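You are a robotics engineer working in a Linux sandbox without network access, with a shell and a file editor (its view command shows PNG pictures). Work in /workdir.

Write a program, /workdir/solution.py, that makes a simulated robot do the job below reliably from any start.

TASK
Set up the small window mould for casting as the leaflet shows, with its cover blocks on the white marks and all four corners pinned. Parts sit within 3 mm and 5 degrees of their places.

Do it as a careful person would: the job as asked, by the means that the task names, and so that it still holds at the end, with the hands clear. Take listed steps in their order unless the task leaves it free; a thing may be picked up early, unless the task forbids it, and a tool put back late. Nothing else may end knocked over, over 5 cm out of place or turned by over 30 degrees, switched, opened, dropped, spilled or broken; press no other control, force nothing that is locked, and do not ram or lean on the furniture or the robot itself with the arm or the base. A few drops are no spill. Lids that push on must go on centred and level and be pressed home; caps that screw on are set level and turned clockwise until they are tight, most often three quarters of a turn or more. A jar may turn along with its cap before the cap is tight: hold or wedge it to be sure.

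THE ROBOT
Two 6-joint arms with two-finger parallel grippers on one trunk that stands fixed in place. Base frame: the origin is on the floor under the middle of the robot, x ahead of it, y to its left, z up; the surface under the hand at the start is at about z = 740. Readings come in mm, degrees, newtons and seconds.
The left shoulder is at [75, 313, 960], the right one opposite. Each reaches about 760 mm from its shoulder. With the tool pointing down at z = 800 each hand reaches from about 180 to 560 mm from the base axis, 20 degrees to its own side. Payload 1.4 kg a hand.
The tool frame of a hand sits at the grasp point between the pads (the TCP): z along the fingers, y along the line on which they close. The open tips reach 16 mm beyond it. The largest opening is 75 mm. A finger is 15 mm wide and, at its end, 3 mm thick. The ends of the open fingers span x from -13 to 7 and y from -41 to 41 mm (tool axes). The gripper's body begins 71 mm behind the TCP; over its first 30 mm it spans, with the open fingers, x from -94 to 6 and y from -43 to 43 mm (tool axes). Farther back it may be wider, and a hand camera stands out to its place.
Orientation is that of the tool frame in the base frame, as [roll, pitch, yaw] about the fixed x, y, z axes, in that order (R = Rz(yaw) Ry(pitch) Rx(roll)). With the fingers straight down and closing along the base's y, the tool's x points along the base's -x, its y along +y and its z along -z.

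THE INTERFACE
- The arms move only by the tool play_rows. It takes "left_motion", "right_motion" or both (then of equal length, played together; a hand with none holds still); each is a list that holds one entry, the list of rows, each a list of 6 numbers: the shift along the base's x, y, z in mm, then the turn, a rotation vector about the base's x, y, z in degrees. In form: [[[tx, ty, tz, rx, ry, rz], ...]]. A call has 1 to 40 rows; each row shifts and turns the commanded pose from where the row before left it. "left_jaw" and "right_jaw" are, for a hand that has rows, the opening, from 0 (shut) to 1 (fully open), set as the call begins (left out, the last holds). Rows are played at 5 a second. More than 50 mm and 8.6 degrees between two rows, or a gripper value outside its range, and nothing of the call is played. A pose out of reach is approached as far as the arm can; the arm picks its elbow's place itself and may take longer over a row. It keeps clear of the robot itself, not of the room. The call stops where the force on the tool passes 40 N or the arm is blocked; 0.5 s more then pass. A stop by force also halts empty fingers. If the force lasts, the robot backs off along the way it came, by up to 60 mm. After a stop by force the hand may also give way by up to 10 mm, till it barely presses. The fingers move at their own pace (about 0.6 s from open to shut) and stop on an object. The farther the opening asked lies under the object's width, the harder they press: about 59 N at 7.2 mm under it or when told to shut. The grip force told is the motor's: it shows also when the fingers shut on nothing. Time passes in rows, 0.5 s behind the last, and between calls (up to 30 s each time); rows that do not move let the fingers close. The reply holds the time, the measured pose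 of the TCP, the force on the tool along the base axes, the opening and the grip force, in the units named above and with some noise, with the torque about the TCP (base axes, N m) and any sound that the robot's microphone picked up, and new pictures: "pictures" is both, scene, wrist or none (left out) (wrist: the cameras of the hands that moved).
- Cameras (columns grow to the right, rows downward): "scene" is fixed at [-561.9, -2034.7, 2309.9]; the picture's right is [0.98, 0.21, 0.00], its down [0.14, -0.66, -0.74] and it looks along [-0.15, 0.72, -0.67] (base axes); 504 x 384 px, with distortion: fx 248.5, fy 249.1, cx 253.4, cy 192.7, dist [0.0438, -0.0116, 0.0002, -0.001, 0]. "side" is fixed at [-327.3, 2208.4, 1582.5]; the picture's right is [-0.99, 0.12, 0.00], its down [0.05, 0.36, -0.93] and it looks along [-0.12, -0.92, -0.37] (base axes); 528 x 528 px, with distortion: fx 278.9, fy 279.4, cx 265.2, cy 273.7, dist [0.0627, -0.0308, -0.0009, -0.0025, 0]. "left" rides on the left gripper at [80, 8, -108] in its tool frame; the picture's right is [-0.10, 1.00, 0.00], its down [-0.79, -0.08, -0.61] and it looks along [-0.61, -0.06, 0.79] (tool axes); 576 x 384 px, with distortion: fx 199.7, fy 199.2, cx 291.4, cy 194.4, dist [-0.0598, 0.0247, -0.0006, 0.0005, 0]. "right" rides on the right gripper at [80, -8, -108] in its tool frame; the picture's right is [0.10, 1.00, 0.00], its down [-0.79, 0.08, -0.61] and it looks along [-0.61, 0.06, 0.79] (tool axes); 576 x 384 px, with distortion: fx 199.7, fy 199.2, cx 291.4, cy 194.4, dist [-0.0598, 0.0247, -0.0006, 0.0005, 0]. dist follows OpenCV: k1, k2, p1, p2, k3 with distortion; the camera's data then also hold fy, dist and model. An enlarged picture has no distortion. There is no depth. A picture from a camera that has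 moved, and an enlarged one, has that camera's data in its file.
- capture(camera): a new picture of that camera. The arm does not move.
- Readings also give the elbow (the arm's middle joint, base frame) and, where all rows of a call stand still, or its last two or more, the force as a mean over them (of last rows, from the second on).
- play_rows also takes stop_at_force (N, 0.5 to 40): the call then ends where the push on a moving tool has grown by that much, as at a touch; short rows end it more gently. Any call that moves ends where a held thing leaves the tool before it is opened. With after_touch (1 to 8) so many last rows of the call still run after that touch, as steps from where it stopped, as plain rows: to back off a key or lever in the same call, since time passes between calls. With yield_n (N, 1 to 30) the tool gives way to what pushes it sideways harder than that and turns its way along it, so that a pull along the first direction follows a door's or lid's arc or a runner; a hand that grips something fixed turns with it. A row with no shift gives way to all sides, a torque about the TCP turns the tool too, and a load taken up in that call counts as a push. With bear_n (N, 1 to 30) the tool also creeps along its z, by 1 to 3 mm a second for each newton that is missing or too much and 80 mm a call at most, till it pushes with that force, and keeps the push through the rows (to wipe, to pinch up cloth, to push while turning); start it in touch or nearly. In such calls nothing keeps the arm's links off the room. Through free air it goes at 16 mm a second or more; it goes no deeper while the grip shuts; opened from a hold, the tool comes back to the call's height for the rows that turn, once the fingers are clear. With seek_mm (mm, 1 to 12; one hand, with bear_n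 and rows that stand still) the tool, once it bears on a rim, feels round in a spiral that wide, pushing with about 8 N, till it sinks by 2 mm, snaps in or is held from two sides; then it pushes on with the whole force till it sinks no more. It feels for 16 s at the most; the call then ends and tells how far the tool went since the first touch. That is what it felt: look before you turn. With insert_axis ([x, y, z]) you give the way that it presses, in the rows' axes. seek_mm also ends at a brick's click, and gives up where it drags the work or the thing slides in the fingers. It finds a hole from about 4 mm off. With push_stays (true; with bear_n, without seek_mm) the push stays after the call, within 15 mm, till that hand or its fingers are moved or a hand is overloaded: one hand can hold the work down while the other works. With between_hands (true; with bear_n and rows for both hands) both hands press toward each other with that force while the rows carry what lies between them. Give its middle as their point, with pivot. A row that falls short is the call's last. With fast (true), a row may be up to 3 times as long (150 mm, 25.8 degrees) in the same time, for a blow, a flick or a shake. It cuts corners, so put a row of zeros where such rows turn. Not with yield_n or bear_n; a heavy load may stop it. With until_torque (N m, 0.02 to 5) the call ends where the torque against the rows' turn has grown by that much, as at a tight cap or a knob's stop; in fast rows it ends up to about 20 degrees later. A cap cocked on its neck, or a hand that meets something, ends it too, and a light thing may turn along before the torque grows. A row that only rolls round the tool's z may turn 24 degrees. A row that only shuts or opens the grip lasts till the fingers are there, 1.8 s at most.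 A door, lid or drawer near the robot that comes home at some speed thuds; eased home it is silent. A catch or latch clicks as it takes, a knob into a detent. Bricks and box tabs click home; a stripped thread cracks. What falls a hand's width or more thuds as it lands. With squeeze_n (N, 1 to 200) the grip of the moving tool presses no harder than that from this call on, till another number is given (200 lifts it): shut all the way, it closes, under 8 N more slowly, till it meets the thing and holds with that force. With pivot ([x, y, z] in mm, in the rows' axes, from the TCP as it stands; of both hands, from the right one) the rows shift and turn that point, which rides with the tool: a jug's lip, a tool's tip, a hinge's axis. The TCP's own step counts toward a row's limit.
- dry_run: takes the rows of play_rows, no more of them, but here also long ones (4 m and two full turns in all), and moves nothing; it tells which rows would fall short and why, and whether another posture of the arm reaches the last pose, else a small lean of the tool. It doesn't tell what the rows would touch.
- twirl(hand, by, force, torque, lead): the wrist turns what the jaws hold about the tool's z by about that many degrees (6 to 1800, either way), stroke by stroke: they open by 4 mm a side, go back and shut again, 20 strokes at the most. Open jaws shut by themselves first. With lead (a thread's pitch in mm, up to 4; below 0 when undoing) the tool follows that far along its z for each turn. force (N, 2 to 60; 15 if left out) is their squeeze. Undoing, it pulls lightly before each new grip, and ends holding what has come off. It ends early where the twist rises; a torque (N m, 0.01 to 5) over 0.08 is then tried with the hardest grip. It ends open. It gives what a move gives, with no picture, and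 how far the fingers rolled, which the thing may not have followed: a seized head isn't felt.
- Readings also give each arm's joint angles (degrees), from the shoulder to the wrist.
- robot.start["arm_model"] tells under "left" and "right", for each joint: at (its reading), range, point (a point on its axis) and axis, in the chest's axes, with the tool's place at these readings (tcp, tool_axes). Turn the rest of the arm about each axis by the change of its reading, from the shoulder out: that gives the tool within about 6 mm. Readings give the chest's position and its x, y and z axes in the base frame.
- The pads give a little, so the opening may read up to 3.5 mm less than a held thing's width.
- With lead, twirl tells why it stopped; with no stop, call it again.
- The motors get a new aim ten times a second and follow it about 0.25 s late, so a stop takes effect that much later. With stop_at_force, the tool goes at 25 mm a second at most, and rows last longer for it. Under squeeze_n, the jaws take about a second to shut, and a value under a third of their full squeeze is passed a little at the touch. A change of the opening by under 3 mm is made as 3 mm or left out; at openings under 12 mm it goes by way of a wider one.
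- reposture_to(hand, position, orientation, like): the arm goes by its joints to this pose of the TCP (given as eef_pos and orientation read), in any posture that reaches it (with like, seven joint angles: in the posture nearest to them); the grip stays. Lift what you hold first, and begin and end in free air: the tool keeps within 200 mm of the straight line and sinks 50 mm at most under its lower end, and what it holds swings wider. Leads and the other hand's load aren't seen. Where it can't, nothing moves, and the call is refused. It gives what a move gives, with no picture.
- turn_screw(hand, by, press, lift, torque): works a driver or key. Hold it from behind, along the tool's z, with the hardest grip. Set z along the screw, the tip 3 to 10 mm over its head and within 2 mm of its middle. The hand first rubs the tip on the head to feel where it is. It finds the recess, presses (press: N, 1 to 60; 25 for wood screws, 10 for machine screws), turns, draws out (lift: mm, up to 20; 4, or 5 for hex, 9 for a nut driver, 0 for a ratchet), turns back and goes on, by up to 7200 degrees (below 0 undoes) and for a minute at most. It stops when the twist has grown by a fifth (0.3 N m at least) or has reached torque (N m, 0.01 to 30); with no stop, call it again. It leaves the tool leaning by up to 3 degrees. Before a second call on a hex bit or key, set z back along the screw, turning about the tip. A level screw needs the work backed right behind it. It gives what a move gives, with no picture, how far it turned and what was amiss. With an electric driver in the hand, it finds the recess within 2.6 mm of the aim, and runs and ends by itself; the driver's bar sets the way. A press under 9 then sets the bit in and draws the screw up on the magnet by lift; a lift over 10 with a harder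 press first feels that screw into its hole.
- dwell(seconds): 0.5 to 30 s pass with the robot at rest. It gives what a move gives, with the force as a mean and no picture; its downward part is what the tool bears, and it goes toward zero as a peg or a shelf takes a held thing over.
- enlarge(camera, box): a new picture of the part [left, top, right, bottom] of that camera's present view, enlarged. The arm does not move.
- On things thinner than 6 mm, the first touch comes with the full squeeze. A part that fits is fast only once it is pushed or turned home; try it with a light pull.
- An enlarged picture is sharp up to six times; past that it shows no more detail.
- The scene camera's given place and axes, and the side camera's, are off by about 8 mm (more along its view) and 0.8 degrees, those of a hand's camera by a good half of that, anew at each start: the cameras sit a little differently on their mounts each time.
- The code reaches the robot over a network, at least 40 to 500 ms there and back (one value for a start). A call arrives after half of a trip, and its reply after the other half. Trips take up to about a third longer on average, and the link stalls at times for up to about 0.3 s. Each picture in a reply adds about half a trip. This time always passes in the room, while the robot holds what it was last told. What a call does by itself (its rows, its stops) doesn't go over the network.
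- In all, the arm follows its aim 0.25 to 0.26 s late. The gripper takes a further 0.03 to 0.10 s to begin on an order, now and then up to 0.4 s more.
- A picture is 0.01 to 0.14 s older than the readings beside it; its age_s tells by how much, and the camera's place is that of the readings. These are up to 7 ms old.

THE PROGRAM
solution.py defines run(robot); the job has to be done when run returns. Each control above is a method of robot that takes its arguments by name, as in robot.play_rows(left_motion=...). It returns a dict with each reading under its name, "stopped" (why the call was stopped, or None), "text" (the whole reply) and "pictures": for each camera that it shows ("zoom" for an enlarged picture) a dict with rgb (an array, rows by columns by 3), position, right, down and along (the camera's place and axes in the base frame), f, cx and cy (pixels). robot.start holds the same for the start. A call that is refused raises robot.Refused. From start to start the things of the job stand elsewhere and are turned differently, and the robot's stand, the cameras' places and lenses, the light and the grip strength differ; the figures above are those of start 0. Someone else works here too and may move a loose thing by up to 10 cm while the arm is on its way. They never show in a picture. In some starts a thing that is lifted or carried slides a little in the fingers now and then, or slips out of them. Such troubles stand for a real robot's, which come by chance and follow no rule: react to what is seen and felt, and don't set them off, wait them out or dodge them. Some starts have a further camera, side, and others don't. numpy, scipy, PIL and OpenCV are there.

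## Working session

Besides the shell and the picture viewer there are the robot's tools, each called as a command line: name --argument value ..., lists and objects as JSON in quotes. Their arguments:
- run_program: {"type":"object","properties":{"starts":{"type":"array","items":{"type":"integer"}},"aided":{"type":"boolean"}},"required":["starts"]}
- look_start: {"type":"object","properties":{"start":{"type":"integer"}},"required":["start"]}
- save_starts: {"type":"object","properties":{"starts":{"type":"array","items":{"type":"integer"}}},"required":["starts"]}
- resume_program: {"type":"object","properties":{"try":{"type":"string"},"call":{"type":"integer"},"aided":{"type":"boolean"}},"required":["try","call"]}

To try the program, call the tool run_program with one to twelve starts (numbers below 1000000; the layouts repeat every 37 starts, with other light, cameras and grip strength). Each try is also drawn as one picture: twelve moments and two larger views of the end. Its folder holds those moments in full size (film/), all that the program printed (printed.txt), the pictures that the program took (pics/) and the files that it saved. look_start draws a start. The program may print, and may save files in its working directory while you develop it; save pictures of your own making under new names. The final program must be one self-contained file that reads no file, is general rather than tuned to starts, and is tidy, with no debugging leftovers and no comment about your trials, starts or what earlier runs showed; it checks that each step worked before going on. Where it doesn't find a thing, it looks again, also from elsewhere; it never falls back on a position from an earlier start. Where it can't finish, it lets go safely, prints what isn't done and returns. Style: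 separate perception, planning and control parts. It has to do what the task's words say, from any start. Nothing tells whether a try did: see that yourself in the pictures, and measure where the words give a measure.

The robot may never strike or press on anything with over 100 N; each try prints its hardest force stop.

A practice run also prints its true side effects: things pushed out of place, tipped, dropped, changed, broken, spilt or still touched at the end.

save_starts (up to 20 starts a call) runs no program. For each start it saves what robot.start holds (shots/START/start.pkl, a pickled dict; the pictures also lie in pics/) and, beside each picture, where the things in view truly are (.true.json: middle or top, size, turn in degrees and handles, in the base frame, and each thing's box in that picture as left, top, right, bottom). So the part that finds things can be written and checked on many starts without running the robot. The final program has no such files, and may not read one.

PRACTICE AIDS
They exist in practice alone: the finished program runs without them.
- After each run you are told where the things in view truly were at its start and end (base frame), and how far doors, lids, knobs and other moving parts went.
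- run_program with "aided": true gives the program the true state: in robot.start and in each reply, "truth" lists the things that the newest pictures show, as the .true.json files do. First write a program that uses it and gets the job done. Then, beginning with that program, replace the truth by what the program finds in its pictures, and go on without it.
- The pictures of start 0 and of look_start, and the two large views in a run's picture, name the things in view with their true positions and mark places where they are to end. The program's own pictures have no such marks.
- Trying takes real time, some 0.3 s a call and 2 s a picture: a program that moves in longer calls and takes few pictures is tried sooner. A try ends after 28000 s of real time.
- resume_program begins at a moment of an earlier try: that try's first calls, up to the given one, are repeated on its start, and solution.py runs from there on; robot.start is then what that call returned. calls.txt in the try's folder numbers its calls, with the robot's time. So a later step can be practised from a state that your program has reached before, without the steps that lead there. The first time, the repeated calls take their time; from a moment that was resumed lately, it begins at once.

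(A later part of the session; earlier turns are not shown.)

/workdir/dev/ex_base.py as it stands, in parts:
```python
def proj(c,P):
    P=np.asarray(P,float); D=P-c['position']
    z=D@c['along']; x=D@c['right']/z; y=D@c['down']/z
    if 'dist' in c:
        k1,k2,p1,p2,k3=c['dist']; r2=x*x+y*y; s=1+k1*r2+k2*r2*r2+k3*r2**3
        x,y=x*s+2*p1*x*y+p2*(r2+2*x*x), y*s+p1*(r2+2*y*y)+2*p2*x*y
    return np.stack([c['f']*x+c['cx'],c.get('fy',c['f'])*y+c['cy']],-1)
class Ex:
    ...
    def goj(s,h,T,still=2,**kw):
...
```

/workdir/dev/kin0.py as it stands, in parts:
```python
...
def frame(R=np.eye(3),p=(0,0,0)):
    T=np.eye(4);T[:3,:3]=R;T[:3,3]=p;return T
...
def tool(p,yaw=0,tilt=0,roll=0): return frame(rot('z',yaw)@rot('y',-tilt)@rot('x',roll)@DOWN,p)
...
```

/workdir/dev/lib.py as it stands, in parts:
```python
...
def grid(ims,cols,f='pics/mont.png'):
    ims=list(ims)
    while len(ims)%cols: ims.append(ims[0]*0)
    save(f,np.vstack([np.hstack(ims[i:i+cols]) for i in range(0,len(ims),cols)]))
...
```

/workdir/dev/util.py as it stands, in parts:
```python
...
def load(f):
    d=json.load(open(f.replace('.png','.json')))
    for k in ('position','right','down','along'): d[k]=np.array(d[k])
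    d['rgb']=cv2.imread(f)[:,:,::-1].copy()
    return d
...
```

run_program --starts '[0,1,3,5,8,10,12,15,16,20,30,34]' --aided true

```text
start 0: the program ran to its end; ended at 41 s after 38 calls; force stops 0; side effects: none; picture: runs/010_start0/film.png
truly, at the start (base frame, mm): cover block middle [469.0, -389.0, 748.0], turned -109.0 degrees; cover block middle [468.0, -134.0, 748.0], turned 119.0 degrees; cover block middle [503.0, -193.0, 748.0], turned 153.0 degrees; cover block middle [374.0, -412.0, 748.0], turned 154.0 degrees; short grille bar middle [259.0, -112.0, 762.0], turned 9.0 degrees; short grille bar middle [265.0, -150.0, 762.0], turned 9.0 degrees; short grille bar middle [271.0, -187.0, 762.0], turned 9.0 degrees; short grille bar middle [277.0, -225.0, 762.0], turned 9.0 degrees; ribbed rod middle [282.0, -262.0, 759.0], turned 9.0 degrees; ribbed rod middle [288.0, -300.0, 759.0], turned 9.0 degrees; core frame middle [613.0, 76.0, 749.0], turned -91.0 degrees; long mould wall middle [363.0, 503.0, 765.0], turned -4.0 degrees; long mould wall middle [369.0, 589.0, 765.0], turned 180.0 degrees; short mould wall middle [326.0, 393.0, 767.0], turned 6.0 degrees; short mould wall middle [320.0, 448.0, 767.0], turned 0.0 degrees; corner pin middle [405.0, 652.0, 749.0], turned -30.0 degrees
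truly, at the end (base frame, mm): cover block middle [469.0, -389.0, 748.0], turned -109.0 degrees; cover block middle [468.0, -134.0, 748.0], turned 119.0 degrees; cover block middle [503.0, -193.0, 748.0], turned 153.0 degrees; cover block middle [374.0, -412.0, 748.0], turned 154.0 degrees; short grille bar middle [259.0, -112.0, 762.0], turned 9.0 degrees; short grille bar middle [265.0, -150.0, 762.0], turned 9.0 degrees; short grille bar middle [271.0, -187.0, 762.0], turned 9.0 degrees; short grille bar middle [277.0, -225.0, 762.0], turned 9.0 degrees; ribbed rod middle [282.0, -262.0, 759.0], turned 9.0 degrees; ribbed rod middle [288.0, -300.0, 759.0], turned 9.0 degrees; core frame middle [613.0, 76.0, 749.0], turned -91.0 degrees; long mould wall middle [363.0, 503.0, 765.0], turned -4.0 degrees; long mould wall middle [369.0, 589.0, 765.0], turned 180.0 degrees; short mould wall middle [326.0, 393.0, 767.0], turned 6.0 degrees; short mould wall middle [320.0, 448.0, 767.0], turned 0.0 degrees; bar rest middle [274.0, -206.0, 751.0], turned -81.0 degrees
1798331525.536292 1798331547.0011938 2

start 1: the program ran to its end; ended at 45 s after 38 calls; force stops 0; side effects: none; picture: runs/010_start1/film.png
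truly, at the start (base frame, mm): cover block middle [678.0, -461.0, 748.0], turned -5.0 degrees; cover block middle [683.0, -297.0, 748.0], turned 129.0 degrees; cover block middle [349.0, -489.0, 748.0], turned 24.0 degrees; cover block middle [539.0, -485.0, 748.0], turned -106.0 degrees; short grille bar middle [458.0, -226.0, 762.0], turned 7.0 degrees; short grille bar middle [462.0, -264.0, 762.0], turned 7.0 degrees; short grille bar middle [467.0, -302.0, 762.0], turned 7.0 degrees; short grille bar middle [471.0, -339.0, 762.0], turned 7.0 degrees; ribbed rod middle [476.0, -377.0, 759.0], turned 7.0 degrees; ribbed rod middle [481.0, -415.0, 759.0], turned 7.0 degrees; core frame middle [695.0, -17.0, 749.0], turned -100.0 degrees; long mould wall middle [486.0, 350.0, 765.0], turned -3.0 degrees; long mould wall middle [494.0, 476.0, 765.0], turned 176.0 degrees; short mould wall middle [417.0, 220.0, 767.0], turned 1.0 degrees; short mould wall middle [434.0, 287.0, 767.0], turned -2.0 degrees; corner pin middle [618.0, 241.0, 767.0], turned -163.0 degrees
truly, at the end (base frame, mm): cover block middle [678.0, -461.0, 748.0], turned -5.0 degrees; cover block middle [683.0, -297.0, 748.0], turned 129.0 degrees; cover block middle [349.0, -489.0, 748.0], turned 24.0 degrees; cover block middle [539.0, -485.0, 748.0], turned -106.0 degrees; short grille bar middle [458.0, -226.0, 762.0], turned 7.0 degrees; short grille bar middle [462.0, -264.0, 762.0], turned 7.0 degrees; short grille bar middle [467.0, -302.0, 762.0], turned 7.0 degrees; short grille bar middle [471.0, -339.0, 762.0], turned 7.0 degrees; ribbed rod middle [476.0, -377.0, 759.0], turned 7.0 degrees; ribbed rod middle [481.0, -415.0, 759.0], turned 7.0 degrees; core frame middle [695.0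, -17.0, 749.0], turned -100.0 degrees; long mould wall middle [486.0, 350.0, 765.0], turned -3.0 degrees; long mould wall middle [494.0, 476.0, 765.0], turned 176.0 degrees; short mould wall middle [417.0, 220.0, 767.0], turned 1.0 degrees; short mould wall middle [434.0, 287.0, 767.0], turned -2.0 degrees; corner pin middle [634.0, 177.0, 749.0], turned 88.0 degrees
1798331499.1981254 1798331525.4382544 2

start 3: the program ran to its end; ended at 55 s after 38 calls; force stops 0; side effects: none; picture: runs/010_start3/film.png
truly, at the start (base frame, mm): cover block middle [536.0, -469.0, 748.0], turned -152.0 degrees; cover block middle [405.0, -507.0, 748.0], turned -169.0 degrees; cover block middle [539.0, -231.0, 748.0], turned -25.0 degrees; cover block middle [630.0, -272.0, 748.0], turned -103.0 degrees; short grille bar middle [382.0, -228.0, 762.0], turned -2.0 degrees; short grille bar middle [380.0, -266.0, 762.0], turned -2.0 degrees; short grille bar middle [379.0, -303.0, 762.0], turned -2.0 degrees; short grille bar middle [378.0, -341.0, 762.0], turned -2.0 degrees; ribbed rod middle [377.0, -379.0, 759.0], turned -2.0 degrees; ribbed rod middle [375.0, -417.0, 759.0], turned -2.0 degrees; core frame middle [692.0, 44.0, 749.0], turned -83.0 degrees; long mould wall middle [439.0, 532.0, 765.0], turned 18.0 degrees; long mould wall middle [439.0, 426.0, 765.0], turned 179.0 degrees; short mould wall middle [419.0, 240.0, 767.0], turned 2.0 degrees; short mould wall middle [388.0, 325.0, 767.0], turned 6.0 degrees; corner pin middle [726.0, 270.0, 749.0], turned -7.0 degrees
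truly, at the end (base frame, mm): cover block middle [536.0, -469.0, 748.0], turned -152.0 degrees; cover block middle [405.0, -507.0, 748.0], turned -169.0 degrees; cover block middle [539.0, -231.0, 748.0], turned -25.0 degrees; cover block middle [630.0, -272.0, 748.0], turned -103.0 degrees; short grille bar middle [382.0, -228.0, 762.0], turned -2.0 degrees; short grille bar middle [380.0, -266.0, 762.0], turned -2.0 degrees; short grille bar middle [379.0, -303.0, 762.0], turned -2.0 degrees; short grille bar middle [378.0, -341.0, 762.0], turned -2.0 degrees; ribbed rod middle [377.0, -379.0, 759.0], turned -2.0 degrees; ribbed rod middle [375.0, -417.0, 759.0], turned -2.0 degrees; core frame middle [692.0, 44.0, 749.0], turned -83.0 degrees; long mould wall middle [439.0, 532.0, 765.0], turned 18.0 degrees; long mould wall middle [439.0, 426.0, 765.0], turned 179.0 degrees; short mould wall middle [419.0, 240.0, 767.0], turned 2.0 degrees; short mould wall middle [388.0, 325.0, 767.0], turned 6.0 degrees; corner pin middle [726.0, 270.0, 749.0], turned -7.0 degrees
1798331512.0990167 1798331538.8153598 2

start 5: the program ran to its end; ended at 46 s after 38 calls; force stops 0; side effects: none; picture: runs/010_start5/film.png
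truly, at the start (base frame, mm): cover block middle [576.0, -174.0, 748.0], turned -133.0 degrees; cover block middle [773.0, -132.0, 748.0], turned -149.0 degrees; cover block middle [520.0, -175.0, 748.0], turned 90.0 degrees; cover block middle [573.0, -77.0, 748.0], turned 122.0 degrees; short grille bar middle [364.0, -125.0, 762.0], turned -6.0 degrees; short grille bar middle [359.0, -162.0, 762.0], turned -6.0 degrees; short grille bar middle [355.0, -200.0, 762.0], turned -6.0 degrees; short grille bar middle [351.0, -238.0, 762.0], turned -6.0 degrees; ribbed rod middle [346.0, -276.0, 759.0], turned -6.0 degrees; ribbed rod middle [342.0, -314.0, 759.0], turned -6.0 degrees; core frame middle [638.0, 94.0, 749.0], turned -84.0 degrees; long mould wall middle [487.0, 460.0, 765.0], turned 5.0 degrees; long mould wall middle [395.0, 519.0, 765.0], turned 0.0 degrees; short mould wall middle [375.0, 327.0, 767.0], turned 0.0 degrees; short mould wall middle [376.0, 396.0, 767.0], turned -1.0 degrees; corner pin middle [361.0, 598.0, 749.0], turned 165.0 degrees
truly, at the end (base frame, mm): cover block middle [576.0, -174.0, 748.0], turned -133.0 degrees; cover block middle [773.0, -132.0, 748.0], turned -149.0 degrees; cover block middle [520.0, -175.0, 748.0], turned 90.0 degrees; cover block middle [573.0, -77.0, 748.0], turned 122.0 degrees; short grille bar middle [364.0, -125.0, 762.0], turned -6.0 degrees; short grille bar middle [359.0, -162.0, 762.0], turned -6.0 degrees; short grille bar middle [355.0, -200.0, 762.0], turned -6.0 degrees; short grille bar middle [351.0, -238.0, 762.0], turned -6.0 degrees; ribbed rod middle [346.0, -276.0, 759.0], turned -6.0 degrees; ribbed rod middle [342.0, -314.0, 759.0], turned -6.0 degrees; core frame middle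 [638.0, 94.0, 749.0], turned -84.0 degrees; long mould wall middle [487.0, 460.0, 765.0], turned 5.0 degrees; long mould wall middle [395.0, 519.0, 765.0], turned 0.0 degrees; short mould wall middle [375.0, 327.0, 767.0], turned 0.0 degrees; short mould wall middle [376.0, 396.0, 767.0], turned -1.0 degrees; bar rest middle [353.0, -219.0, 751.0], turned -96.0 degrees
1798331525.7141514 1798331548.1108072 2

start 8: the program ran to its end; ended at 37 s after 38 calls; force stops 0; side effects: none; picture: runs/010_start8/film.png
truly, at the start (base frame, mm): cover block middle [593.0, -398.0, 748.0], turned -172.0 degrees; cover block middle [520.0, -456.0, 748.0], turned 4.0 degrees; cover block middle [344.0, -470.0, 748.0], turned -160.0 degrees; short grille bar middle [382.0, -217.0, 762.0], turned 1.0 degrees; short grille bar middle [383.0, -255.0, 762.0], turned 1.0 degrees; short grille bar middle [384.0, -293.0, 762.0], turned 1.0 degrees; short grille bar middle [384.0, -331.0, 762.0], turned 1.0 degrees; ribbed rod middle [385.0, -369.0, 759.0], turned 1.0 degrees; ribbed rod middle [386.0, -407.0, 759.0], turned 1.0 degrees; core frame middle [641.0, -25.0, 749.0], turned 79.0 degrees; long mould wall middle [427.0, 354.0, 765.0], turned -4.0 degrees; long mould wall middle [384.0, 417.0, 765.0], turned 1.0 degrees; short mould wall middle [365.0, 232.0, 767.0], turned -2.0 degrees; short mould wall middle [364.0, 286.0, 767.0], turned 2.0 degrees; corner pin middle [578.0, 185.0, 749.0], turned -82.0 degrees; corner pin middle [634.0, 356.0, 749.0], turned -172.0 degrees
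truly, at the end (base frame, mm): cover block middle [593.0, -398.0, 748.0], turned -172.0 degrees; cover block middle [520.0, -456.0, 748.0], turned 4.0 degrees; cover block middle [556.0, -318.0, 748.0], turned 106.0 degrees; cover block middle [344.0, -470.0, 748.0], turned -160.0 degrees; short grille bar middle [382.0, -217.0, 762.0], turned 1.0 degrees; short grille bar middle [383.0, -255.0, 762.0], turned 1.0 degrees; short grille bar middle [384.0, -293.0, 762.0], turned 1.0 degrees; short grille bar middle [384.0, -331.0, 762.0], turned 1.0 degrees; ribbed rod middle [385.0, -369.0, 759.0], turned 1.0 degrees; ribbed rod middle [386.0, -407.0, 759.0], turned 1.0 degrees; core frame middle [641.0, -25.0, 749.0], turned 79.0 degrees; long mould wall middle [427.0, 354.0, 765.0], turned -4.0 degrees; long mould wall middle [384.0, 417.0, 765.0], turned 1.0 degrees; short mould wall middle [365.0, 232.0, 767.0], turned -2.0 degrees; short mould wall middle [364.0, 286.0, 767.0], turned 2.0 degrees; corner pin middle [578.0, 185.0, 749.0], turned -82.0 degrees
1798331526.5180151 1798331546.729037 2

start 10: the program ran to its end; ended at 40 s after 38 calls; force stops 0; side effects: none; picture: runs/010_start10/film.png
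truly, at the start (base frame, mm): cover block middle [545.0, -212.0, 748.0], turned -37.0 degrees; cover block middle [608.0, -205.0, 748.0], turned -74.0 degrees; cover block middle [650.0, -378.0, 748.0], turned -123.0 degrees; cover block middle [560.0, -278.0, 748.0], turned -52.0 degrees; short grille bar middle [418.0, -166.0, 762.0], turned -21.0 degrees; short grille bar middle [404.0, -201.0, 762.0], turned -21.0 degrees; short grille bar middle [390.0, -237.0, 762.0], turned -21.0 degrees; short grille bar middle [377.0, -272.0, 762.0], turned -21.0 degrees; ribbed rod middle [363.0, -308.0, 759.0], turned -21.0 degrees; ribbed rod middle [349.0, -343.0, 759.0], turned -21.0 degrees; core frame middle [637.0, 8.0, 749.0], turned -80.0 degrees; long mould wall middle [378.0, 457.0, 765.0], turned 4.0 degrees; long mould wall middle [380.0, 522.0, 765.0], turned 0.0 degrees; short mould wall middle [357.0, 320.0, 767.0], turned 0.0 degrees; short mould wall middle [368.0, 381.0, 767.0], turned 6.0 degrees; corner pin middle [584.0, 285.0, 749.0], turned -47.0 degrees
truly, at the end (base frame, mm): cover block middle [545.0, -212.0, 748.0], turned -37.0 degrees; cover block middle [608.0, -205.0, 748.0], turned -74.0 degrees; cover block middle [650.0, -378.0, 748.0], turned -123.0 degrees; cover block middle [560.0, -278.0, 748.0], turned -52.0 degrees; short grille bar middle [418.0, -166.0, 762.0], turned -21.0 degrees; short grille bar middle [404.0, -201.0, 762.0], turned -21.0 degrees; short grille bar middle [390.0, -237.0, 762.0], turned -21.0 degrees; short grille bar middle [377.0, -272.0, 762.0], turned -21.0 degrees; ribbed rod middle [363.0, -308.0, 759.0], turned -21.0 degrees; ribbed rod middle [349.0, -343.0, 759.0], turned -21.0 degrees;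 core frame middle [637.0, 8.0, 749.0], turned -80.0 degrees; long mould wall middle [378.0, 457.0, 765.0], turned 4.0 degrees; long mould wall middle [380.0, 522.0, 765.0], turned 0.0 degrees; short mould wall middle [357.0, 320.0, 767.0], turned 0.0 degrees; short mould wall middle [368.0, 381.0, 767.0], turned 6.0 degrees; corner pin middle [455.0, 610.0, 749.0], turned 173.0 degrees
1798331513.4825273 1798331537.8343165 2

start 12: the program ran to its end; ended at 46 s after 38 calls; force stops 0; side effects: none; picture: runs/010_start12/film.png
truly, at the start (base frame, mm): cover block middle [566.0, -271.0, 748.0], turned 37.0 degrees; cover block middle [447.0, -361.0, 748.0], turned -176.0 degrees; cover block middle [542.0, -387.0, 748.0], turned 107.0 degrees; cover block middle [477.0, -461.0, 748.0], turned 158.0 degrees; short grille bar middle [224.0, -292.0, 762.0], turned 11.0 degrees; short grille bar middle [231.0, -330.0, 762.0], turned 11.0 degrees; short grille bar middle [238.0, -367.0, 762.0], turned 11.0 degrees; short grille bar middle [245.0, -404.0, 762.0], turned 11.0 degrees; ribbed rod middle [252.0, -442.0, 759.0], turned 11.0 degrees; ribbed rod middle [259.0, -479.0, 759.0], turned 11.0 degrees; core frame middle [613.0, -92.0, 749.0], turned -90.0 degrees; long mould wall middle [349.0, 296.0, 765.0], turned 2.0 degrees; long mould wall middle [354.0, 356.0, 765.0], turned -3.0 degrees; short mould wall middle [285.0, 173.0, 767.0], turned -2.0 degrees; short mould wall middle [311.0, 236.0, 767.0], turned -5.0 degrees; corner pin middle [585.0, 71.0, 749.0], turned -58.0 degrees
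truly, at the end (base frame, mm): cover block middle [566.0, -271.0, 748.0], turned 37.0 degrees; cover block middle [447.0, -361.0, 748.0], turned -176.0 degrees; cover block middle [542.0, -387.0, 748.0], turned 107.0 degrees; cover block middle [477.0, -461.0, 748.0], turned 158.0 degrees; short grille bar middle [224.0, -292.0, 762.0], turned 11.0 degrees; short grille bar middle [231.0, -330.0, 762.0], turned 11.0 degrees; short grille bar middle [238.0, -367.0, 762.0], turned 11.0 degrees; short grille bar middle [245.0, -404.0, 762.0], turned 11.0 degrees; ribbed rod middle [252.0, -442.0, 759.0], turned 11.0 degrees; ribbed rod middle [259.0, -479.0, 759.0], turned 11.0 degrees; core frame middle [613.0, -92.0, 749.0], turned -90.0 degrees; long mould wall middle [349.0, 296.0, 765.0], turned 2.0 degrees; long mould wall middle [354.0, 356.0, 765.0], turned -3.0 degrees; short mould wall middle [285.0, 173.0, 767.0], turned -2.0 degrees; short mould wall middle [311.0, 236.0, 767.0], turned -5.0 degrees; corner pin middle [585.0, 71.0, 749.0], turned -58.0 degrees
1798331500.2946985 1798331527.2103348 2

start 15: the program ran to its end; ended at 41 s after 38 calls; force stops 0; side effects: none; picture: runs/010_start15/film.png
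truly, at the start (base frame, mm): cover block middle [590.0, -358.0, 748.0], turned 36.0 degrees; cover block middle [665.0, -143.0, 748.0], turned -67.0 degrees; cover block middle [746.0, -129.0, 748.0], turned 93.0 degrees; cover block middle [720.0, -242.0, 748.0], turned 18.0 degrees; short grille bar middle [412.0, -159.0, 762.0], turned -8.0 degrees; short grille bar middle [406.0, -197.0, 762.0], turned -8.0 degrees; short grille bar middle [401.0, -234.0, 762.0], turned -8.0 degrees; short grille bar middle [396.0, -272.0, 762.0], turned -8.0 degrees; ribbed rod middle [390.0, -309.0, 759.0], turned -8.0 degrees; ribbed rod middle [385.0, -347.0, 759.0], turned -8.0 degrees; core frame middle [703.0, 76.0, 749.0], turned -90.0 degrees; long mould wall middle [493.0, 452.0, 765.0], turned 1.0 degrees; long mould wall middle [445.0, 559.0, 765.0], turned -3.0 degrees; short mould wall middle [394.0, 332.0, 767.0], turned -7.0 degrees; short mould wall middle [408.0, 396.0, 767.0], turned -1.0 degrees; corner pin middle [772.0, 396.0, 749.0], turned -97.0 degrees
truly, at the end (base frame, mm): cover block middle [590.0, -358.0, 748.0], turned 36.0 degrees; cover block middle [665.0, -143.0, 748.0], turned -67.0 degrees; cover block middle [746.0, -129.0, 748.0], turned 93.0 degrees; cover block middle [720.0, -242.0, 748.0], turned 18.0 degrees; short grille bar middle [412.0, -159.0, 762.0], turned -8.0 degrees; short grille bar middle [406.0, -197.0, 762.0], turned -8.0 degrees; short grille bar middle [401.0, -234.0, 762.0], turned -8.0 degrees; short grille bar middle [396.0, -272.0, 762.0], turned -8.0 degrees; ribbed rod middle [390.0, -309.0, 759.0], turned -8.0 degrees; ribbed rod middle [385.0, -347.0, 759.0], turned -8.0 degrees; core frame middle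 [703.0, 76.0, 749.0], turned -90.0 degrees; long mould wall middle [493.0, 452.0, 765.0], turned 1.0 degrees; long mould wall middle [445.0, 559.0, 765.0], turned -3.0 degrees; short mould wall middle [394.0, 332.0, 767.0], turned -7.0 degrees; short mould wall middle [408.0, 396.0, 767.0], turned -1.0 degrees; bar rest middle [398.0, -253.0, 751.0], turned -98.0 degrees
1798331514.291413 1798331538.741513 2

start 16: the program ran to its end; ended at 38 s after 38 calls; force stops 0; side effects: none; picture: runs/010_start16/film.png
truly, at the start (base frame, mm): cover block middle [531.0, -364.0, 748.0], turned 101.0 degrees; cover block middle [697.0, -343.0, 748.0], turned 91.0 degrees; cover block middle [652.0, -360.0, 748.0], turned 23.0 degrees; short grille bar middle [435.0, -123.0, 762.0], turned 4.0 degrees; short grille bar middle [437.0, -160.0, 762.0], turned 4.0 degrees; short grille bar middle [440.0, -198.0, 762.0], turned 4.0 degrees; short grille bar middle [442.0, -236.0, 762.0], turned 4.0 degrees; ribbed rod middle [445.0, -274.0, 759.0], turned 4.0 degrees; ribbed rod middle [447.0, -312.0, 759.0], turned 4.0 degrees; core frame middle [745.0, 32.0, 749.0], turned -94.0 degrees; long mould wall middle [495.0, 458.0, 765.0], turned 0.0 degrees; long mould wall middle [529.0, 635.0, 765.0], turned 178.0 degrees; short mould wall middle [439.0, 322.0, 767.0], turned -1.0 degrees; short mould wall middle [440.0, 534.0, 767.0], turned -4.0 degrees; corner pin middle [808.0, 257.0, 749.0], turned -52.0 degrees; corner pin middle [737.0, 285.0, 749.0], turned 70.0 degrees
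truly, at the end (base frame, mm): cover block middle [531.0, -364.0, 748.0], turned 101.0 degrees; cover block middle [697.0, -343.0, 748.0], turned 91.0 degrees; cover block middle [769.0, -167.0, 748.0], turned -116.0 degrees; cover block middle [652.0, -360.0, 748.0], turned 23.0 degrees; short grille bar middle [435.0, -123.0, 762.0], turned 4.0 degrees; short grille bar middle [437.0, -160.0, 762.0], turned 4.0 degrees; short grille bar middle [440.0, -198.0, 762.0], turned 4.0 degrees; short grille bar middle [442.0, -236.0, 762.0], turned 4.0 degrees; ribbed rod middle [445.0, -274.0, 759.0], turned 4.0 degrees; ribbed rod middle [447.0, -312.0, 759.0], turned 4.0 degrees; core frame middle [745.0, 32.0, 749.0], turned -94.0 degrees; long mould wall middle [495.0, 458.0, 765.0], turned 0.0 degrees; long mould wall middle [529.0, 635.0, 765.0], turned 178.0 degrees; short mould wall middle [439.0, 322.0, 767.0], turned -1.0 degrees; short mould wall middle [440.0, 534.0, 767.0], turned -4.0 degrees; bar rest middle [441.0, -217.0, 751.0], turned -86.0 degrees
1798331527.6932356 1798331547.8402176 2

start 20: the program ran to its end; ended at 52 s after 38 calls; force stops 0; side effects: none; picture: runs/010_start20/film.png
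truly, at the start (base frame, mm): cover block middle [531.0, -278.0, 748.0], turned 170.0 degrees; cover block middle [662.0, -12.0, 748.0], turned 97.0 degrees; cover block middle [529.0, -200.0, 748.0], turned 178.0 degrees; short grille bar middle [329.0, -96.0, 762.0], turned 0.0 degrees; short grille bar middle [329.0, -134.0, 762.0], turned 0.0 degrees; short grille bar middle [330.0, -172.0, 762.0], turned 0.0 degrees; short grille bar middle [330.0, -210.0, 762.0], turned 0.0 degrees; ribbed rod middle [330.0, -248.0, 759.0], turned 0.0 degrees; ribbed rod middle [330.0, -286.0, 759.0], turned 0.0 degrees; core frame middle [603.0, 163.0, 749.0], turned -85.0 degrees; long mould wall middle [333.0, 511.0, 765.0], turned -2.0 degrees; long mould wall middle [345.0, 568.0, 765.0], turned 0.0 degrees; short mould wall middle [297.0, 385.0, 767.0], turned 6.0 degrees; short mould wall middle [321.0, 445.0, 767.0], turned 1.0 degrees; corner pin middle [302.0, 655.0, 749.0], turned 27.0 degrees; corner pin middle [684.0, 419.0, 749.0], turned 154.0 degrees
truly, at the end (base frame, mm): cover block middle [531.0, -278.0, 748.0], turned 170.0 degrees; cover block middle [662.0, -12.0, 748.0], turned 97.0 degrees; cover block middle [201.0, -364.0, 748.0], turned 84.0 degrees; cover block middle [529.0, -200.0, 748.0], turned 178.0 degrees; short grille bar middle [329.0, -96.0, 762.0], turned 0.0 degrees; short grille bar middle [329.0, -134.0, 762.0], turned 0.0 degrees; short grille bar middle [330.0, -172.0, 762.0], turned 0.0 degrees; short grille bar middle [330.0, -210.0, 762.0], turned 0.0 degrees; ribbed rod middle [330.0, -248.0, 759.0], turned 0.0 degrees; ribbed rod middle [330.0, -286.0, 759.0], turned 0.0 degrees; core frame middle [603.0, 163.0,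 749.0], turned -85.0 degrees; long mould wall middle [333.0, 511.0, 765.0], turned -2.0 degrees; long mould wall middle [345.0, 568.0, 765.0], turned 0.0 degrees; short mould wall middle [297.0, 385.0, 767.0], turned 6.0 degrees; short mould wall middle [321.0, 445.0, 767.0], turned 1.0 degrees; corner pin middle [302.0, 655.0, 749.0], turned 27.0 degrees
1798331513.2060688 1798331539.6025908 2

start 30: the program ran to its end; ended at 38 s after 38 calls; force stops 0; side effects: none; picture: runs/010_start30/film.png
truly, at the start (base frame, mm): cover block middle [538.0, -63.0, 748.0], turned 149.0 degrees; cover block middle [494.0, -223.0, 748.0], turned 154.0 degrees; cover block middle [563.0, -200.0, 748.0], turned 141.0 degrees; cover block middle [433.0, -173.0, 748.0], turned 180.0 degrees; short grille bar middle [258.0, -126.0, 762.0], turned 3.0 degrees; short grille bar middle [260.0, -164.0, 762.0], turned 3.0 degrees; short grille bar middle [262.0, -202.0, 762.0], turned 3.0 degrees; short grille bar middle [264.0, -240.0, 762.0], turned 3.0 degrees; ribbed rod middle [267.0, -278.0, 759.0], turned 3.0 degrees; ribbed rod middle [269.0, -315.0, 759.0], turned 3.0 degrees; core frame middle [586.0, 95.0, 749.0], turned -84.0 degrees; long mould wall middle [345.0, 458.0, 765.0], turned 0.0 degrees; long mould wall middle [334.0, 608.0, 765.0], turned 41.0 degrees; short mould wall middle [306.0, 335.0, 767.0], turned 4.0 degrees; short mould wall middle [304.0, 395.0, 767.0], turned -3.0 degrees; corner pin middle [529.0, 250.0, 749.0], turned -94.0 degrees
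truly, at the end (base frame, mm): cover block middle [538.0, -63.0, 748.0], turned 149.0 degrees; cover block middle [494.0, -223.0, 748.0], turned 154.0 degrees; cover block middle [563.0, -200.0, 748.0], turned 141.0 degrees; cover block middle [433.0, -173.0, 748.0], turned 180.0 degrees; short grille bar middle [258.0, -126.0, 762.0], turned 3.0 degrees; short grille bar middle [260.0, -164.0, 762.0], turned 3.0 degrees; short grille bar middle [262.0, -202.0, 762.0], turned 3.0 degrees; short grille bar middle [264.0, -240.0, 762.0], turned 3.0 degrees; ribbed rod middle [267.0, -278.0, 759.0], turned 3.0 degrees; ribbed rod middle [269.0, -315.0, 759.0], turned 3.0 degrees; core frame middle [586.0, 95.0, 749.0], turned -84.0 degrees; long mould wall middle [345.0, 458.0, 765.0], turned 0.0 degrees; long mould wall middle [334.0, 608.0, 765.0], turned 41.0 degrees; short mould wall middle [306.0, 335.0, 767.0], turned 4.0 degrees; short mould wall middle [304.0, 395.0, 767.0], turned -3.0 degrees; bar rest middle [263.0, -221.0, 751.0], turned -87.0 degrees
1798331500.2016244 1798331524.9731963 2

start 34: the program ran to its end; ended at 40 s after 38 calls; force stops 0; side effects: none; picture: runs/010_start34/film.png
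truly, at the start (base frame, mm): cover block middle [608.0, -202.0, 748.0], turned -23.0 degrees; cover block middle [560.0, -397.0, 748.0], turned -4.0 degrees; cover block middle [612.0, -324.0, 748.0], turned 47.0 degrees; cover block middle [695.0, -109.0, 748.0], turned 73.0 degrees; short grille bar middle [431.0, -241.0, 762.0], turned -26.0 degrees; short grille bar middle [415.0, -275.0, 762.0], turned -26.0 degrees; short grille bar middle [399.0, -309.0, 762.0], turned -26.0 degrees; short grille bar middle [382.0, -343.0, 762.0], turned -26.0 degrees; ribbed rod middle [366.0, -378.0, 759.0], turned -26.0 degrees; ribbed rod middle [349.0, -412.0, 759.0], turned -26.0 degrees; core frame middle [685.0, 50.0, 749.0], turned -90.0 degrees; long mould wall middle [438.0, 414.0, 765.0], turned -2.0 degrees; long mould wall middle [456.0, 505.0, 765.0], turned 1.0 degrees; short mould wall middle [426.0, 279.0, 767.0], turned -3.0 degrees; short mould wall middle [393.0, 351.0, 767.0], turned 5.0 degrees; corner pin middle [656.0, 400.0, 749.0], turned 128.0 degrees
truly, at the end (base frame, mm): cover block middle [608.0, -202.0, 748.0], turned -23.0 degrees; cover block middle [560.0, -397.0, 748.0], turned -4.0 degrees; cover block middle [612.0, -324.0, 748.0], turned 47.0 degrees; cover block middle [695.0, -109.0, 748.0], turned 73.0 degrees; short grille bar middle [431.0, -241.0, 762.0], turned -26.0 degrees; short grille bar middle [415.0, -275.0, 762.0], turned -26.0 degrees; short grille bar middle [399.0, -309.0, 762.0], turned -26.0 degrees; short grille bar middle [382.0, -343.0, 762.0], turned -26.0 degrees; ribbed rod middle [366.0, -378.0, 759.0], turned -26.0 degrees; ribbed rod middle [349.0, -412.0, 759.0], turned -26.0 degrees; core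 frame middle [685.0, 50.0, 749.0], turned -90.0 degrees; long mould wall middle [438.0, 414.0, 765.0], turned -2.0 degrees; long mould wall middle [456.0, 505.0, 765.0], turned 1.0 degrees; short mould wall middle [426.0, 279.0, 767.0], turned -3.0 degrees; short mould wall middle [393.0, 351.0, 767.0], turned 5.0 degrees; corner pin middle [638.0, 203.0, 749.0], turned -149.0 degrees
1798331499.5666568 1798331524.197414 2
```

```bash
cd /workdir; cat runs/010*/printed.txt; du -sh runs/010_start0
```

```text
1798331525.536292 1798331547.0011938 2
1798331499.1981254 1798331525.4382544 2
1798331513.4825273 1798331537.8343165 2
1798331500.2946985 1798331527.2103348 2
1798331514.291413 1798331538.741513 2
1798331527.6932356 1798331547.8402176 2
1798331513.2060688 1798331539.6025908 2
1798331512.0990167 1798331538.8153598 2
1798331500.2016244 1798331524.9731963 2
1798331499.5666568 1798331524.197414 2
1798331525.7141514 1798331548.1108072 2
1798331526.5180151 1798331546.729037 2
26M	runs/010_start0
```

```bash
cd /workdir; export OMP_NUM_THREADS=1; cat >> dev/lib.py <<'EOF'
def survey(s):
    D=pickle.load(open(f'runs/010_start{s}/data.pkl','rb'))
    for d in D:
        for p in d['pics']: p['rgb']=cv2.imdecode(p['rgb'],1)
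    return D
SURVEYED=[0,1,3,5,8,10,12,15,16,20,30,34]
EOF
cat > dev/b1.py <<'EOF'
import sys; sys.path.insert(0,'dev')
from lib import *
ims=[]
for s in SURVEYED:
    D=survey(s); seen={}
    for d in D:
        for tr in d['truth']:
            for t in tr: seen[(t['name'],tuple(t['centre']))]=t
    print(s,[(t['centre'],t['tilt'],int(np.hypot(t['centre'][0]-60,t['centre'][1]-300))) for t in seen.values() if t['name']=='corner pin'],set(t['name'] for t in seen.values())-{'corner pin','cover block','ribbed rod','short grille bar','core frame','long mould wall','short mould wall','bar rest'})
    ims+=[cv2.resize(D[i]['pics'][0]['rgb'][:300],None,fx=.8,fy=.8,interpolation=cv2.INTER_AREA) for i in (1,6)]
grid(ims,4)
EOF
python dev/b1.py | sed 's/\.0//g'
```

```text
0 [([405, 652, 749], 91, 492), ([563, 276, 749], 91, 503), ([652, 316, 749], 91, 592), ([651, 529, 749], 91, 633)] {'pin block', 'cast ventilator', 'mould pallet'}
1 [([618, 241, 767], 0, 561), ([775, 347, 749], 91, 716), ([634, 177, 749], 91, 587), ([735, 234, 749], 91, 678)] {'pin block', 'mould pallet'}
3 [([726, 270, 749], 91, 666), ([585, 270, 749], 91, 525)] set()
5 [([361, 598, 749], 91, 423), ([678, 347, 749], 91, 619)] set()
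8 [([578, 185, 749], 91, 530), ([634, 356, 749], 91, 576), ([709, 137, 749], 91, 669), ([294, 479, 749], 91, 294)] {'pin block', 'mould pallet'}
10 [([584, 285, 749], 91, 524), ([701, 313, 749], 91, 641), ([455, 610, 749], 91, 502), ([599, 431, 749], 91, 554)] set()
12 [([585, 71, 749], 91, 572), ([634, 307, 749], 91, 574), ([180, 459, 749], 91, 199), ([319, 463, 749], 91, 306)] {'cast ventilator', 'mould pallet', 'leaflet'}
15 [([772, 396, 749], 91, 718), ([605, 260, 749], 91, 546)] set()
16 [([808, 257, 749], 91, 749), ([737, 285, 749], 91, 677)] {'mould pallet'}
20 [([302, 655, 749], 91, 429), ([684, 419, 749], 91, 635), ([634, 352, 749], 91, 576)] set()
30 [([529, 250, 749], 91, 471), ([672, 394, 749], 91, 619), ([606, 333, 749], 91, 546)] {'cast ventilator', 'pin block'}
34 [([656, 400, 749], 91, 604), ([747, 288, 749], 91, 687), ([638, 203, 749], 91, 586), ([714, 228, 749], 91, 657)] set()
```

View /workdir/pics/mont.png

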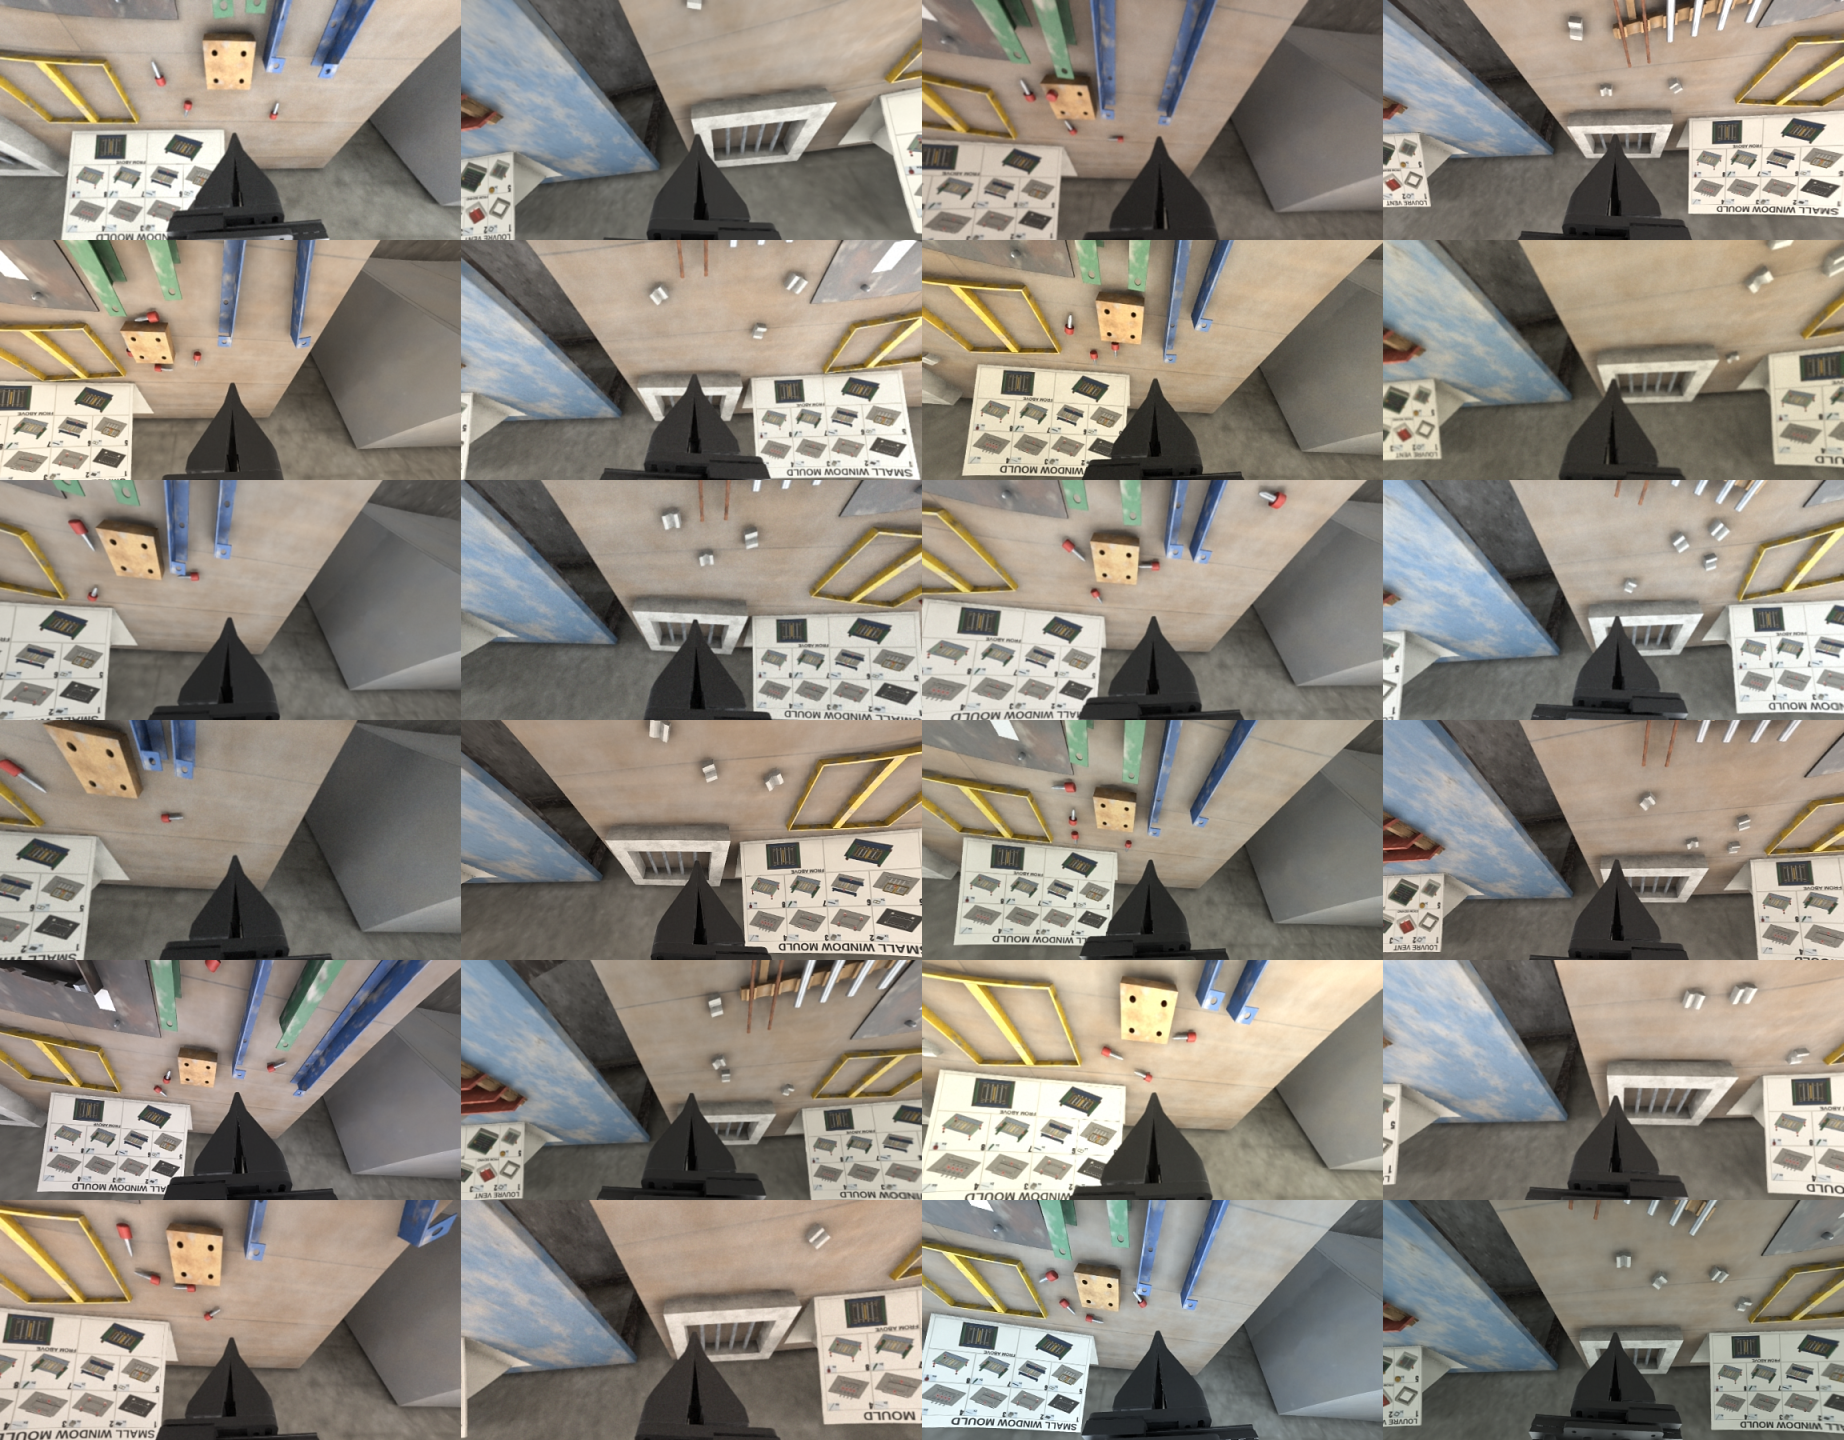

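```bash
cd /workdir; export OMP_NUM_THREADS=1; cat > dev/b2.py <<'EOF'
import sys; sys.path.insert(0,'dev')
from lib import *
for s in (0,1,8,12,16,30):
    D=survey(s); seen={}
    for d in D:
        for tr in d['truth']:
            for t in tr: seen[(t['name'],tuple(t['centre']))]=t
    for t in seen.values():
        if t['name'] in('pin block','cast ventilator','mould pallet','leaflet') or s==0 and t['name']=='bar rest': print(s,{k:v for k,v in t.items() if k!='box'})
EOF
python dev/b2.py | sed "s/\.0//g; s/'//g"
cat > dev/e5.py <<'EOF'
def run(robot):
    import io,contextlib,os
    data=[]
    def keep(tag,h,r,boxes):
        rs=[r]+[robot.enlarge(camera=h,box=b) for b in boxes]
        data.append(dict(tag=tag,h=h,r={k:v for k,v in r.items() if k!='pictures'},
            pics=[{k:(cv2.imencode('.png',v)[1] if k=='rgb' else v) for k,v in (x['pictures'].get(h) or x['pictures']['zoom']).items()} for x in rs]))
    def around(h,P,k):
        u,v=proj(e.pic[h],P); w,hh=576/k,384/k
        u=np.clip(u-w/2,0,576-w); v=np.clip(v-hh/2,0,384-hh); return [int(u),int(v),int(u+w),int(v+hh)]
    with open('log.txt','w') as f, contextlib.redirect_stdout(f):
        e=Ex(robot)
        e.goj('right',tool([300,-150,960],60,0)); e.goj('left',tool([330,200,1000],-90,75,0))
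        # the left camera looks at the right gripper
        for yaw,tilt,jaw in((90,0,1),(90,0,0),(0,0,1),(0,0,0.3),(135,0,.3),(45,0,1),(0,45,.3),(90,-35,1)):
            T=tool([360,-80,900],yaw,tilt)
            if e.goj('right',T,right_jaw=jaw) is None: continue
            r=e.goj('left',e.cmd['left'],still=0,pictures='wrist'); c=(T@[-10,0,-70,1])[:3]
            keep('grip','left',r,[around('left',c,2),around('left',T[:3,3],5)])
        e.goj('right',tool([250,-470,1000],-40,0)); e.goj('left',tool([330,250,1000],0,0))
        for jaw in (1,.7,.4,.2,0):
            r=e.goj('left',e.cmd['left'],still=4,pictures='wrist',left_jaw=jaw)
            keep('own','left',r,[[160,140,448,332],[200,150,296,214],[296,150,392,214]])
        top=[[0,0,288,192],[144,0,432,192],[288,0,576,192]]
        for p,yaw,tilt in (([250,470,850],0,-20),([250,440,840],40,0),([230,560,840],-30,0),([380,480,860],0,0),([380,500,850],70,0),([400,450,850],-70,0),([540,450,840],10,10),([560,560,840],30,25),([520,420,850],100,0),([520,480,850],-80,0),([300,450,950],90,0),([330,480,950],-80,0)):
            r=e.goj('left',tool(p,yaw,tilt),pictures='wrist')
            if r is not None: keep('wall','left',r,top)
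        for P in ([563,276,749],[405,652,749],[651,529,749]):
            a=np.degrees(np.arctan2(P[1]-300,P[0]-60))
            for yaw,tilt in((0,25),(50,20),(-50,20),(0,40)):
                T=tool(P,a+yaw,tilt); T=T@frame(p=(-10,0,-75))
                r=e.goj('left',T,pictures='wrist')
                if r is not None: keep('pin','left',r,[around('left',P,4)])
            e.goj('left',tool([450,450,950],0,0))
        e.goj('left',tool([250,470,1000],40,0)); e.goj('right',tool([400,-250,950],0,0))
        for P in ([468,-134,748],[469,-389,748]):
            a=np.degrees(np.arctan2(P[1]+300,P[0]-60))
            for yaw,tilt in((0,25),(50,10),(-50,10),(0,-20),(90,0),(-90,0)):
                T=tool(P,a+yaw,tilt); T=T@frame(p=(-10,0,-65))
                r=e.goj('right',T,pictures='wrist')
                if r is not None: keep('block','right',r,[around('right',P,4)])
        for p,yaw,tilt in (([300,-200,850],9,0),([200,-200,850],9,-10),([380,-260,830],9,10),([280,-200,870],90,0)):
            r=e.goj('right',tool(p,yaw,tilt),pictures='wrist')
            if r is not None: keep('rack','right',r,top)
        e.goj('right',tool([400,-100,950],0,0))
        for p,yaw,tilt in (([600,50,850],30,40),([560,0,830],0,35),([560,40,830],70,35)):
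            r=e.goj('right',tool(p,yaw,tilt),pictures='wrist')
            if r is not None: keep('frame','right',r,top)
    pickle.dump(data,open('data.pkl','wb'))
EOF
cat dev/kin0.py dev/ex_base.py dev/e5.py > solution.py
```

```text
0 {name: bar rest, centre: [274, -206, 751], size: [220, 156, 23], yaw: -81, tilt: 0, foot_top_z: [740, 763]}
0 {name: cast ventilator, centre: [780, -300, 765], size: [300, 225, 50], yaw: -94, tilt: 0, foot_top_z: [740, 790]}
0 {name: pin block, centre: [540, 415, 757], size: [84, 84, 34], yaw: -90, tilt: 0, foot_top_z: [740, 774]}
0 {name: mould pallet, centre: [330, 150, 764], size: [370, 300, 49], yaw: -90, tilt: 0, foot_top_z: [740, 789]}
1 {name: mould pallet, centre: [430, 0, 764], size: [370, 300, 49], yaw: -90, tilt: 0, foot_top_z: [740, 789]}
1 {name: pin block, centre: [640, 267, 757], size: [84, 84, 34], yaw: -88, tilt: 0, foot_top_z: [740, 774]}
8 {name: mould pallet, centre: [380, 0, 764], size: [370, 300, 49], yaw: -90, tilt: 0, foot_top_z: [740, 789]}
8 {name: pin block, centre: [590, 265, 757], size: [84, 84, 34], yaw: -90, tilt: 0, foot_top_z: [740, 774]}
12 {name: cast ventilator, centre: [780, -500, 765], size: [300, 225, 50], yaw: -94, tilt: 0, foot_top_z: [740, 790]}
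12 {name: mould pallet, centre: [330, -50, 764], size: [370, 300, 49], yaw: -90, tilt: 0, foot_top_z: [740, 789]}
12 {name: leaflet, centre: [816, -93, 873], size: [420, 193, 265], yaw: -87, tilt: 0, foot_top_z: [740, 1005]}
16 {name: mould pallet, centre: [480, 100, 764], size: [370, 300, 49], yaw: -90, tilt: 0, foot_top_z: [740, 789]}
30 {name: cast ventilator, centre: [780, -350, 765], size: [300, 225, 50], yaw: -94, tilt: 0, foot_top_z: [740, 790]}
30 {name: pin block, centre: [540, 365, 757], size: [84, 84, 34], yaw: -90, tilt: 0, foot_top_z: [740, 774]}
```

run_program --starts '[0]'

```text
start 0: the program ran to its end; ended at 214 s after 168 calls; force stops 0; side effects: none; picture: runs/011_start0/film.png
truly, at the start (base frame, mm): cover block middle [469.0, -389.0, 748.0], turned -109.0 degrees; cover block middle [468.0, -134.0, 748.0], turned 119.0 degrees; cover block middle [503.0, -193.0, 748.0], turned 153.0 degrees; cover block middle [374.0, -412.0, 748.0], turned 154.0 degrees; short grille bar middle [259.0, -112.0, 762.0], turned 9.0 degrees; short grille bar middle [265.0, -150.0, 762.0], turned 9.0 degrees; short grille bar middle [271.0, -187.0, 762.0], turned 9.0 degrees; short grille bar middle [277.0, -225.0, 762.0], turned 9.0 degrees; ribbed rod middle [282.0, -262.0, 759.0], turned 9.0 degrees; ribbed rod middle [288.0, -300.0, 759.0], turned 9.0 degrees; core frame middle [613.0, 76.0, 749.0], turned -91.0 degrees; long mould wall middle [363.0, 503.0, 765.0], turned -4.0 degrees; long mould wall middle [369.0, 589.0, 765.0], turned 180.0 degrees; short mould wall middle [326.0, 393.0, 767.0], turned 6.0 degrees; short mould wall middle [320.0, 448.0, 767.0], turned 0.0 degrees; corner pin middle [405.0, 652.0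, 749.0], turned -30.0 degrees
truly, at the end (base frame, mm): short grille bar middle [259.0, -112.0, 762.0], turned 9.0 degrees; short grille bar middle [265.0, -150.0, 762.0], turned 9.0 degrees; short grille bar middle [271.0, -187.0, 762.0], turned 9.0 degrees; short grille bar middle [277.0, -225.0, 762.0], turned 9.0 degrees; core frame middle [613.0, 76.0, 749.0], turned -91.0 degrees; long mould wall middle [363.0, 503.0, 765.0], turned -4.0 degrees; long mould wall middle [378.0, 587.0, 765.0], turned 179.0 degrees; short mould wall middle [326.0, 393.0, 767.0], turned 6.0 degrees; short mould wall middle [320.0, 448.0, 767.0], turned 0.0 degrees; corner pin middle [563.0, 276.0, 749.0], turned 94.0 degrees; corner pin middle [652.0, 316.0, 749.0], turned -110.0 degrees; corner pin middle [651.0, 529.0, 749.0], turned 87.0 degrees; mould pallet middle [330.0, 150.0, 764.0], turned -90.0 degrees; leaflet middle [819.0, 194.0, 873.0], turned -89.0 degrees; pin block middle [540.0, 415.0, 757.0], turned -90.0 degrees; bar rest middle [274.0, -206.0, 751.0], turned -81.0 degrees
```

```bash
cd /workdir; export OMP_NUM_THREADS=1; grep -c UNREACH runs/011_start0/log.txt; cat >> dev/lib.py <<'EOF'
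def loadrun(f):
    D=pickle.load(open(f,'rb'))
    for d in D:
        for p in d['pics']: p['rgb']=cv2.imdecode(p['rgb'],1)
    return D
EOF
python - <<'EOF'
import sys; sys.path.insert(0,'dev')
from lib import *
D=loadrun('runs/011_start0/data.pkl'); print([d['tag'] for d in D])
G=[d for d in D if d['tag']=='grip']
grid([d['pics'][1]['rgb'] for d in G]+[G[0]['pics'][0]['rgb']],3)
EOF
```

```text
10
['grip', 'grip', 'grip', 'grip', 'grip', 'grip', 'grip', 'own', 'own', 'own', 'own', 'own', 'wall', 'wall', 'wall', 'wall', 'wall', 'wall', 'wall', 'wall', 'wall', 'wall', 'wall', 'wall', 'pin', 'pin', 'pin', 'pin', 'pin', 'pin', 'pin', 'pin', 'pin', 'block', 'block', 'block', 'block', 'block', 'block', 'block', 'block', 'block', 'block', 'rack', 'rack', 'rack', 'rack', 'frame', 'frame', 'frame']
```

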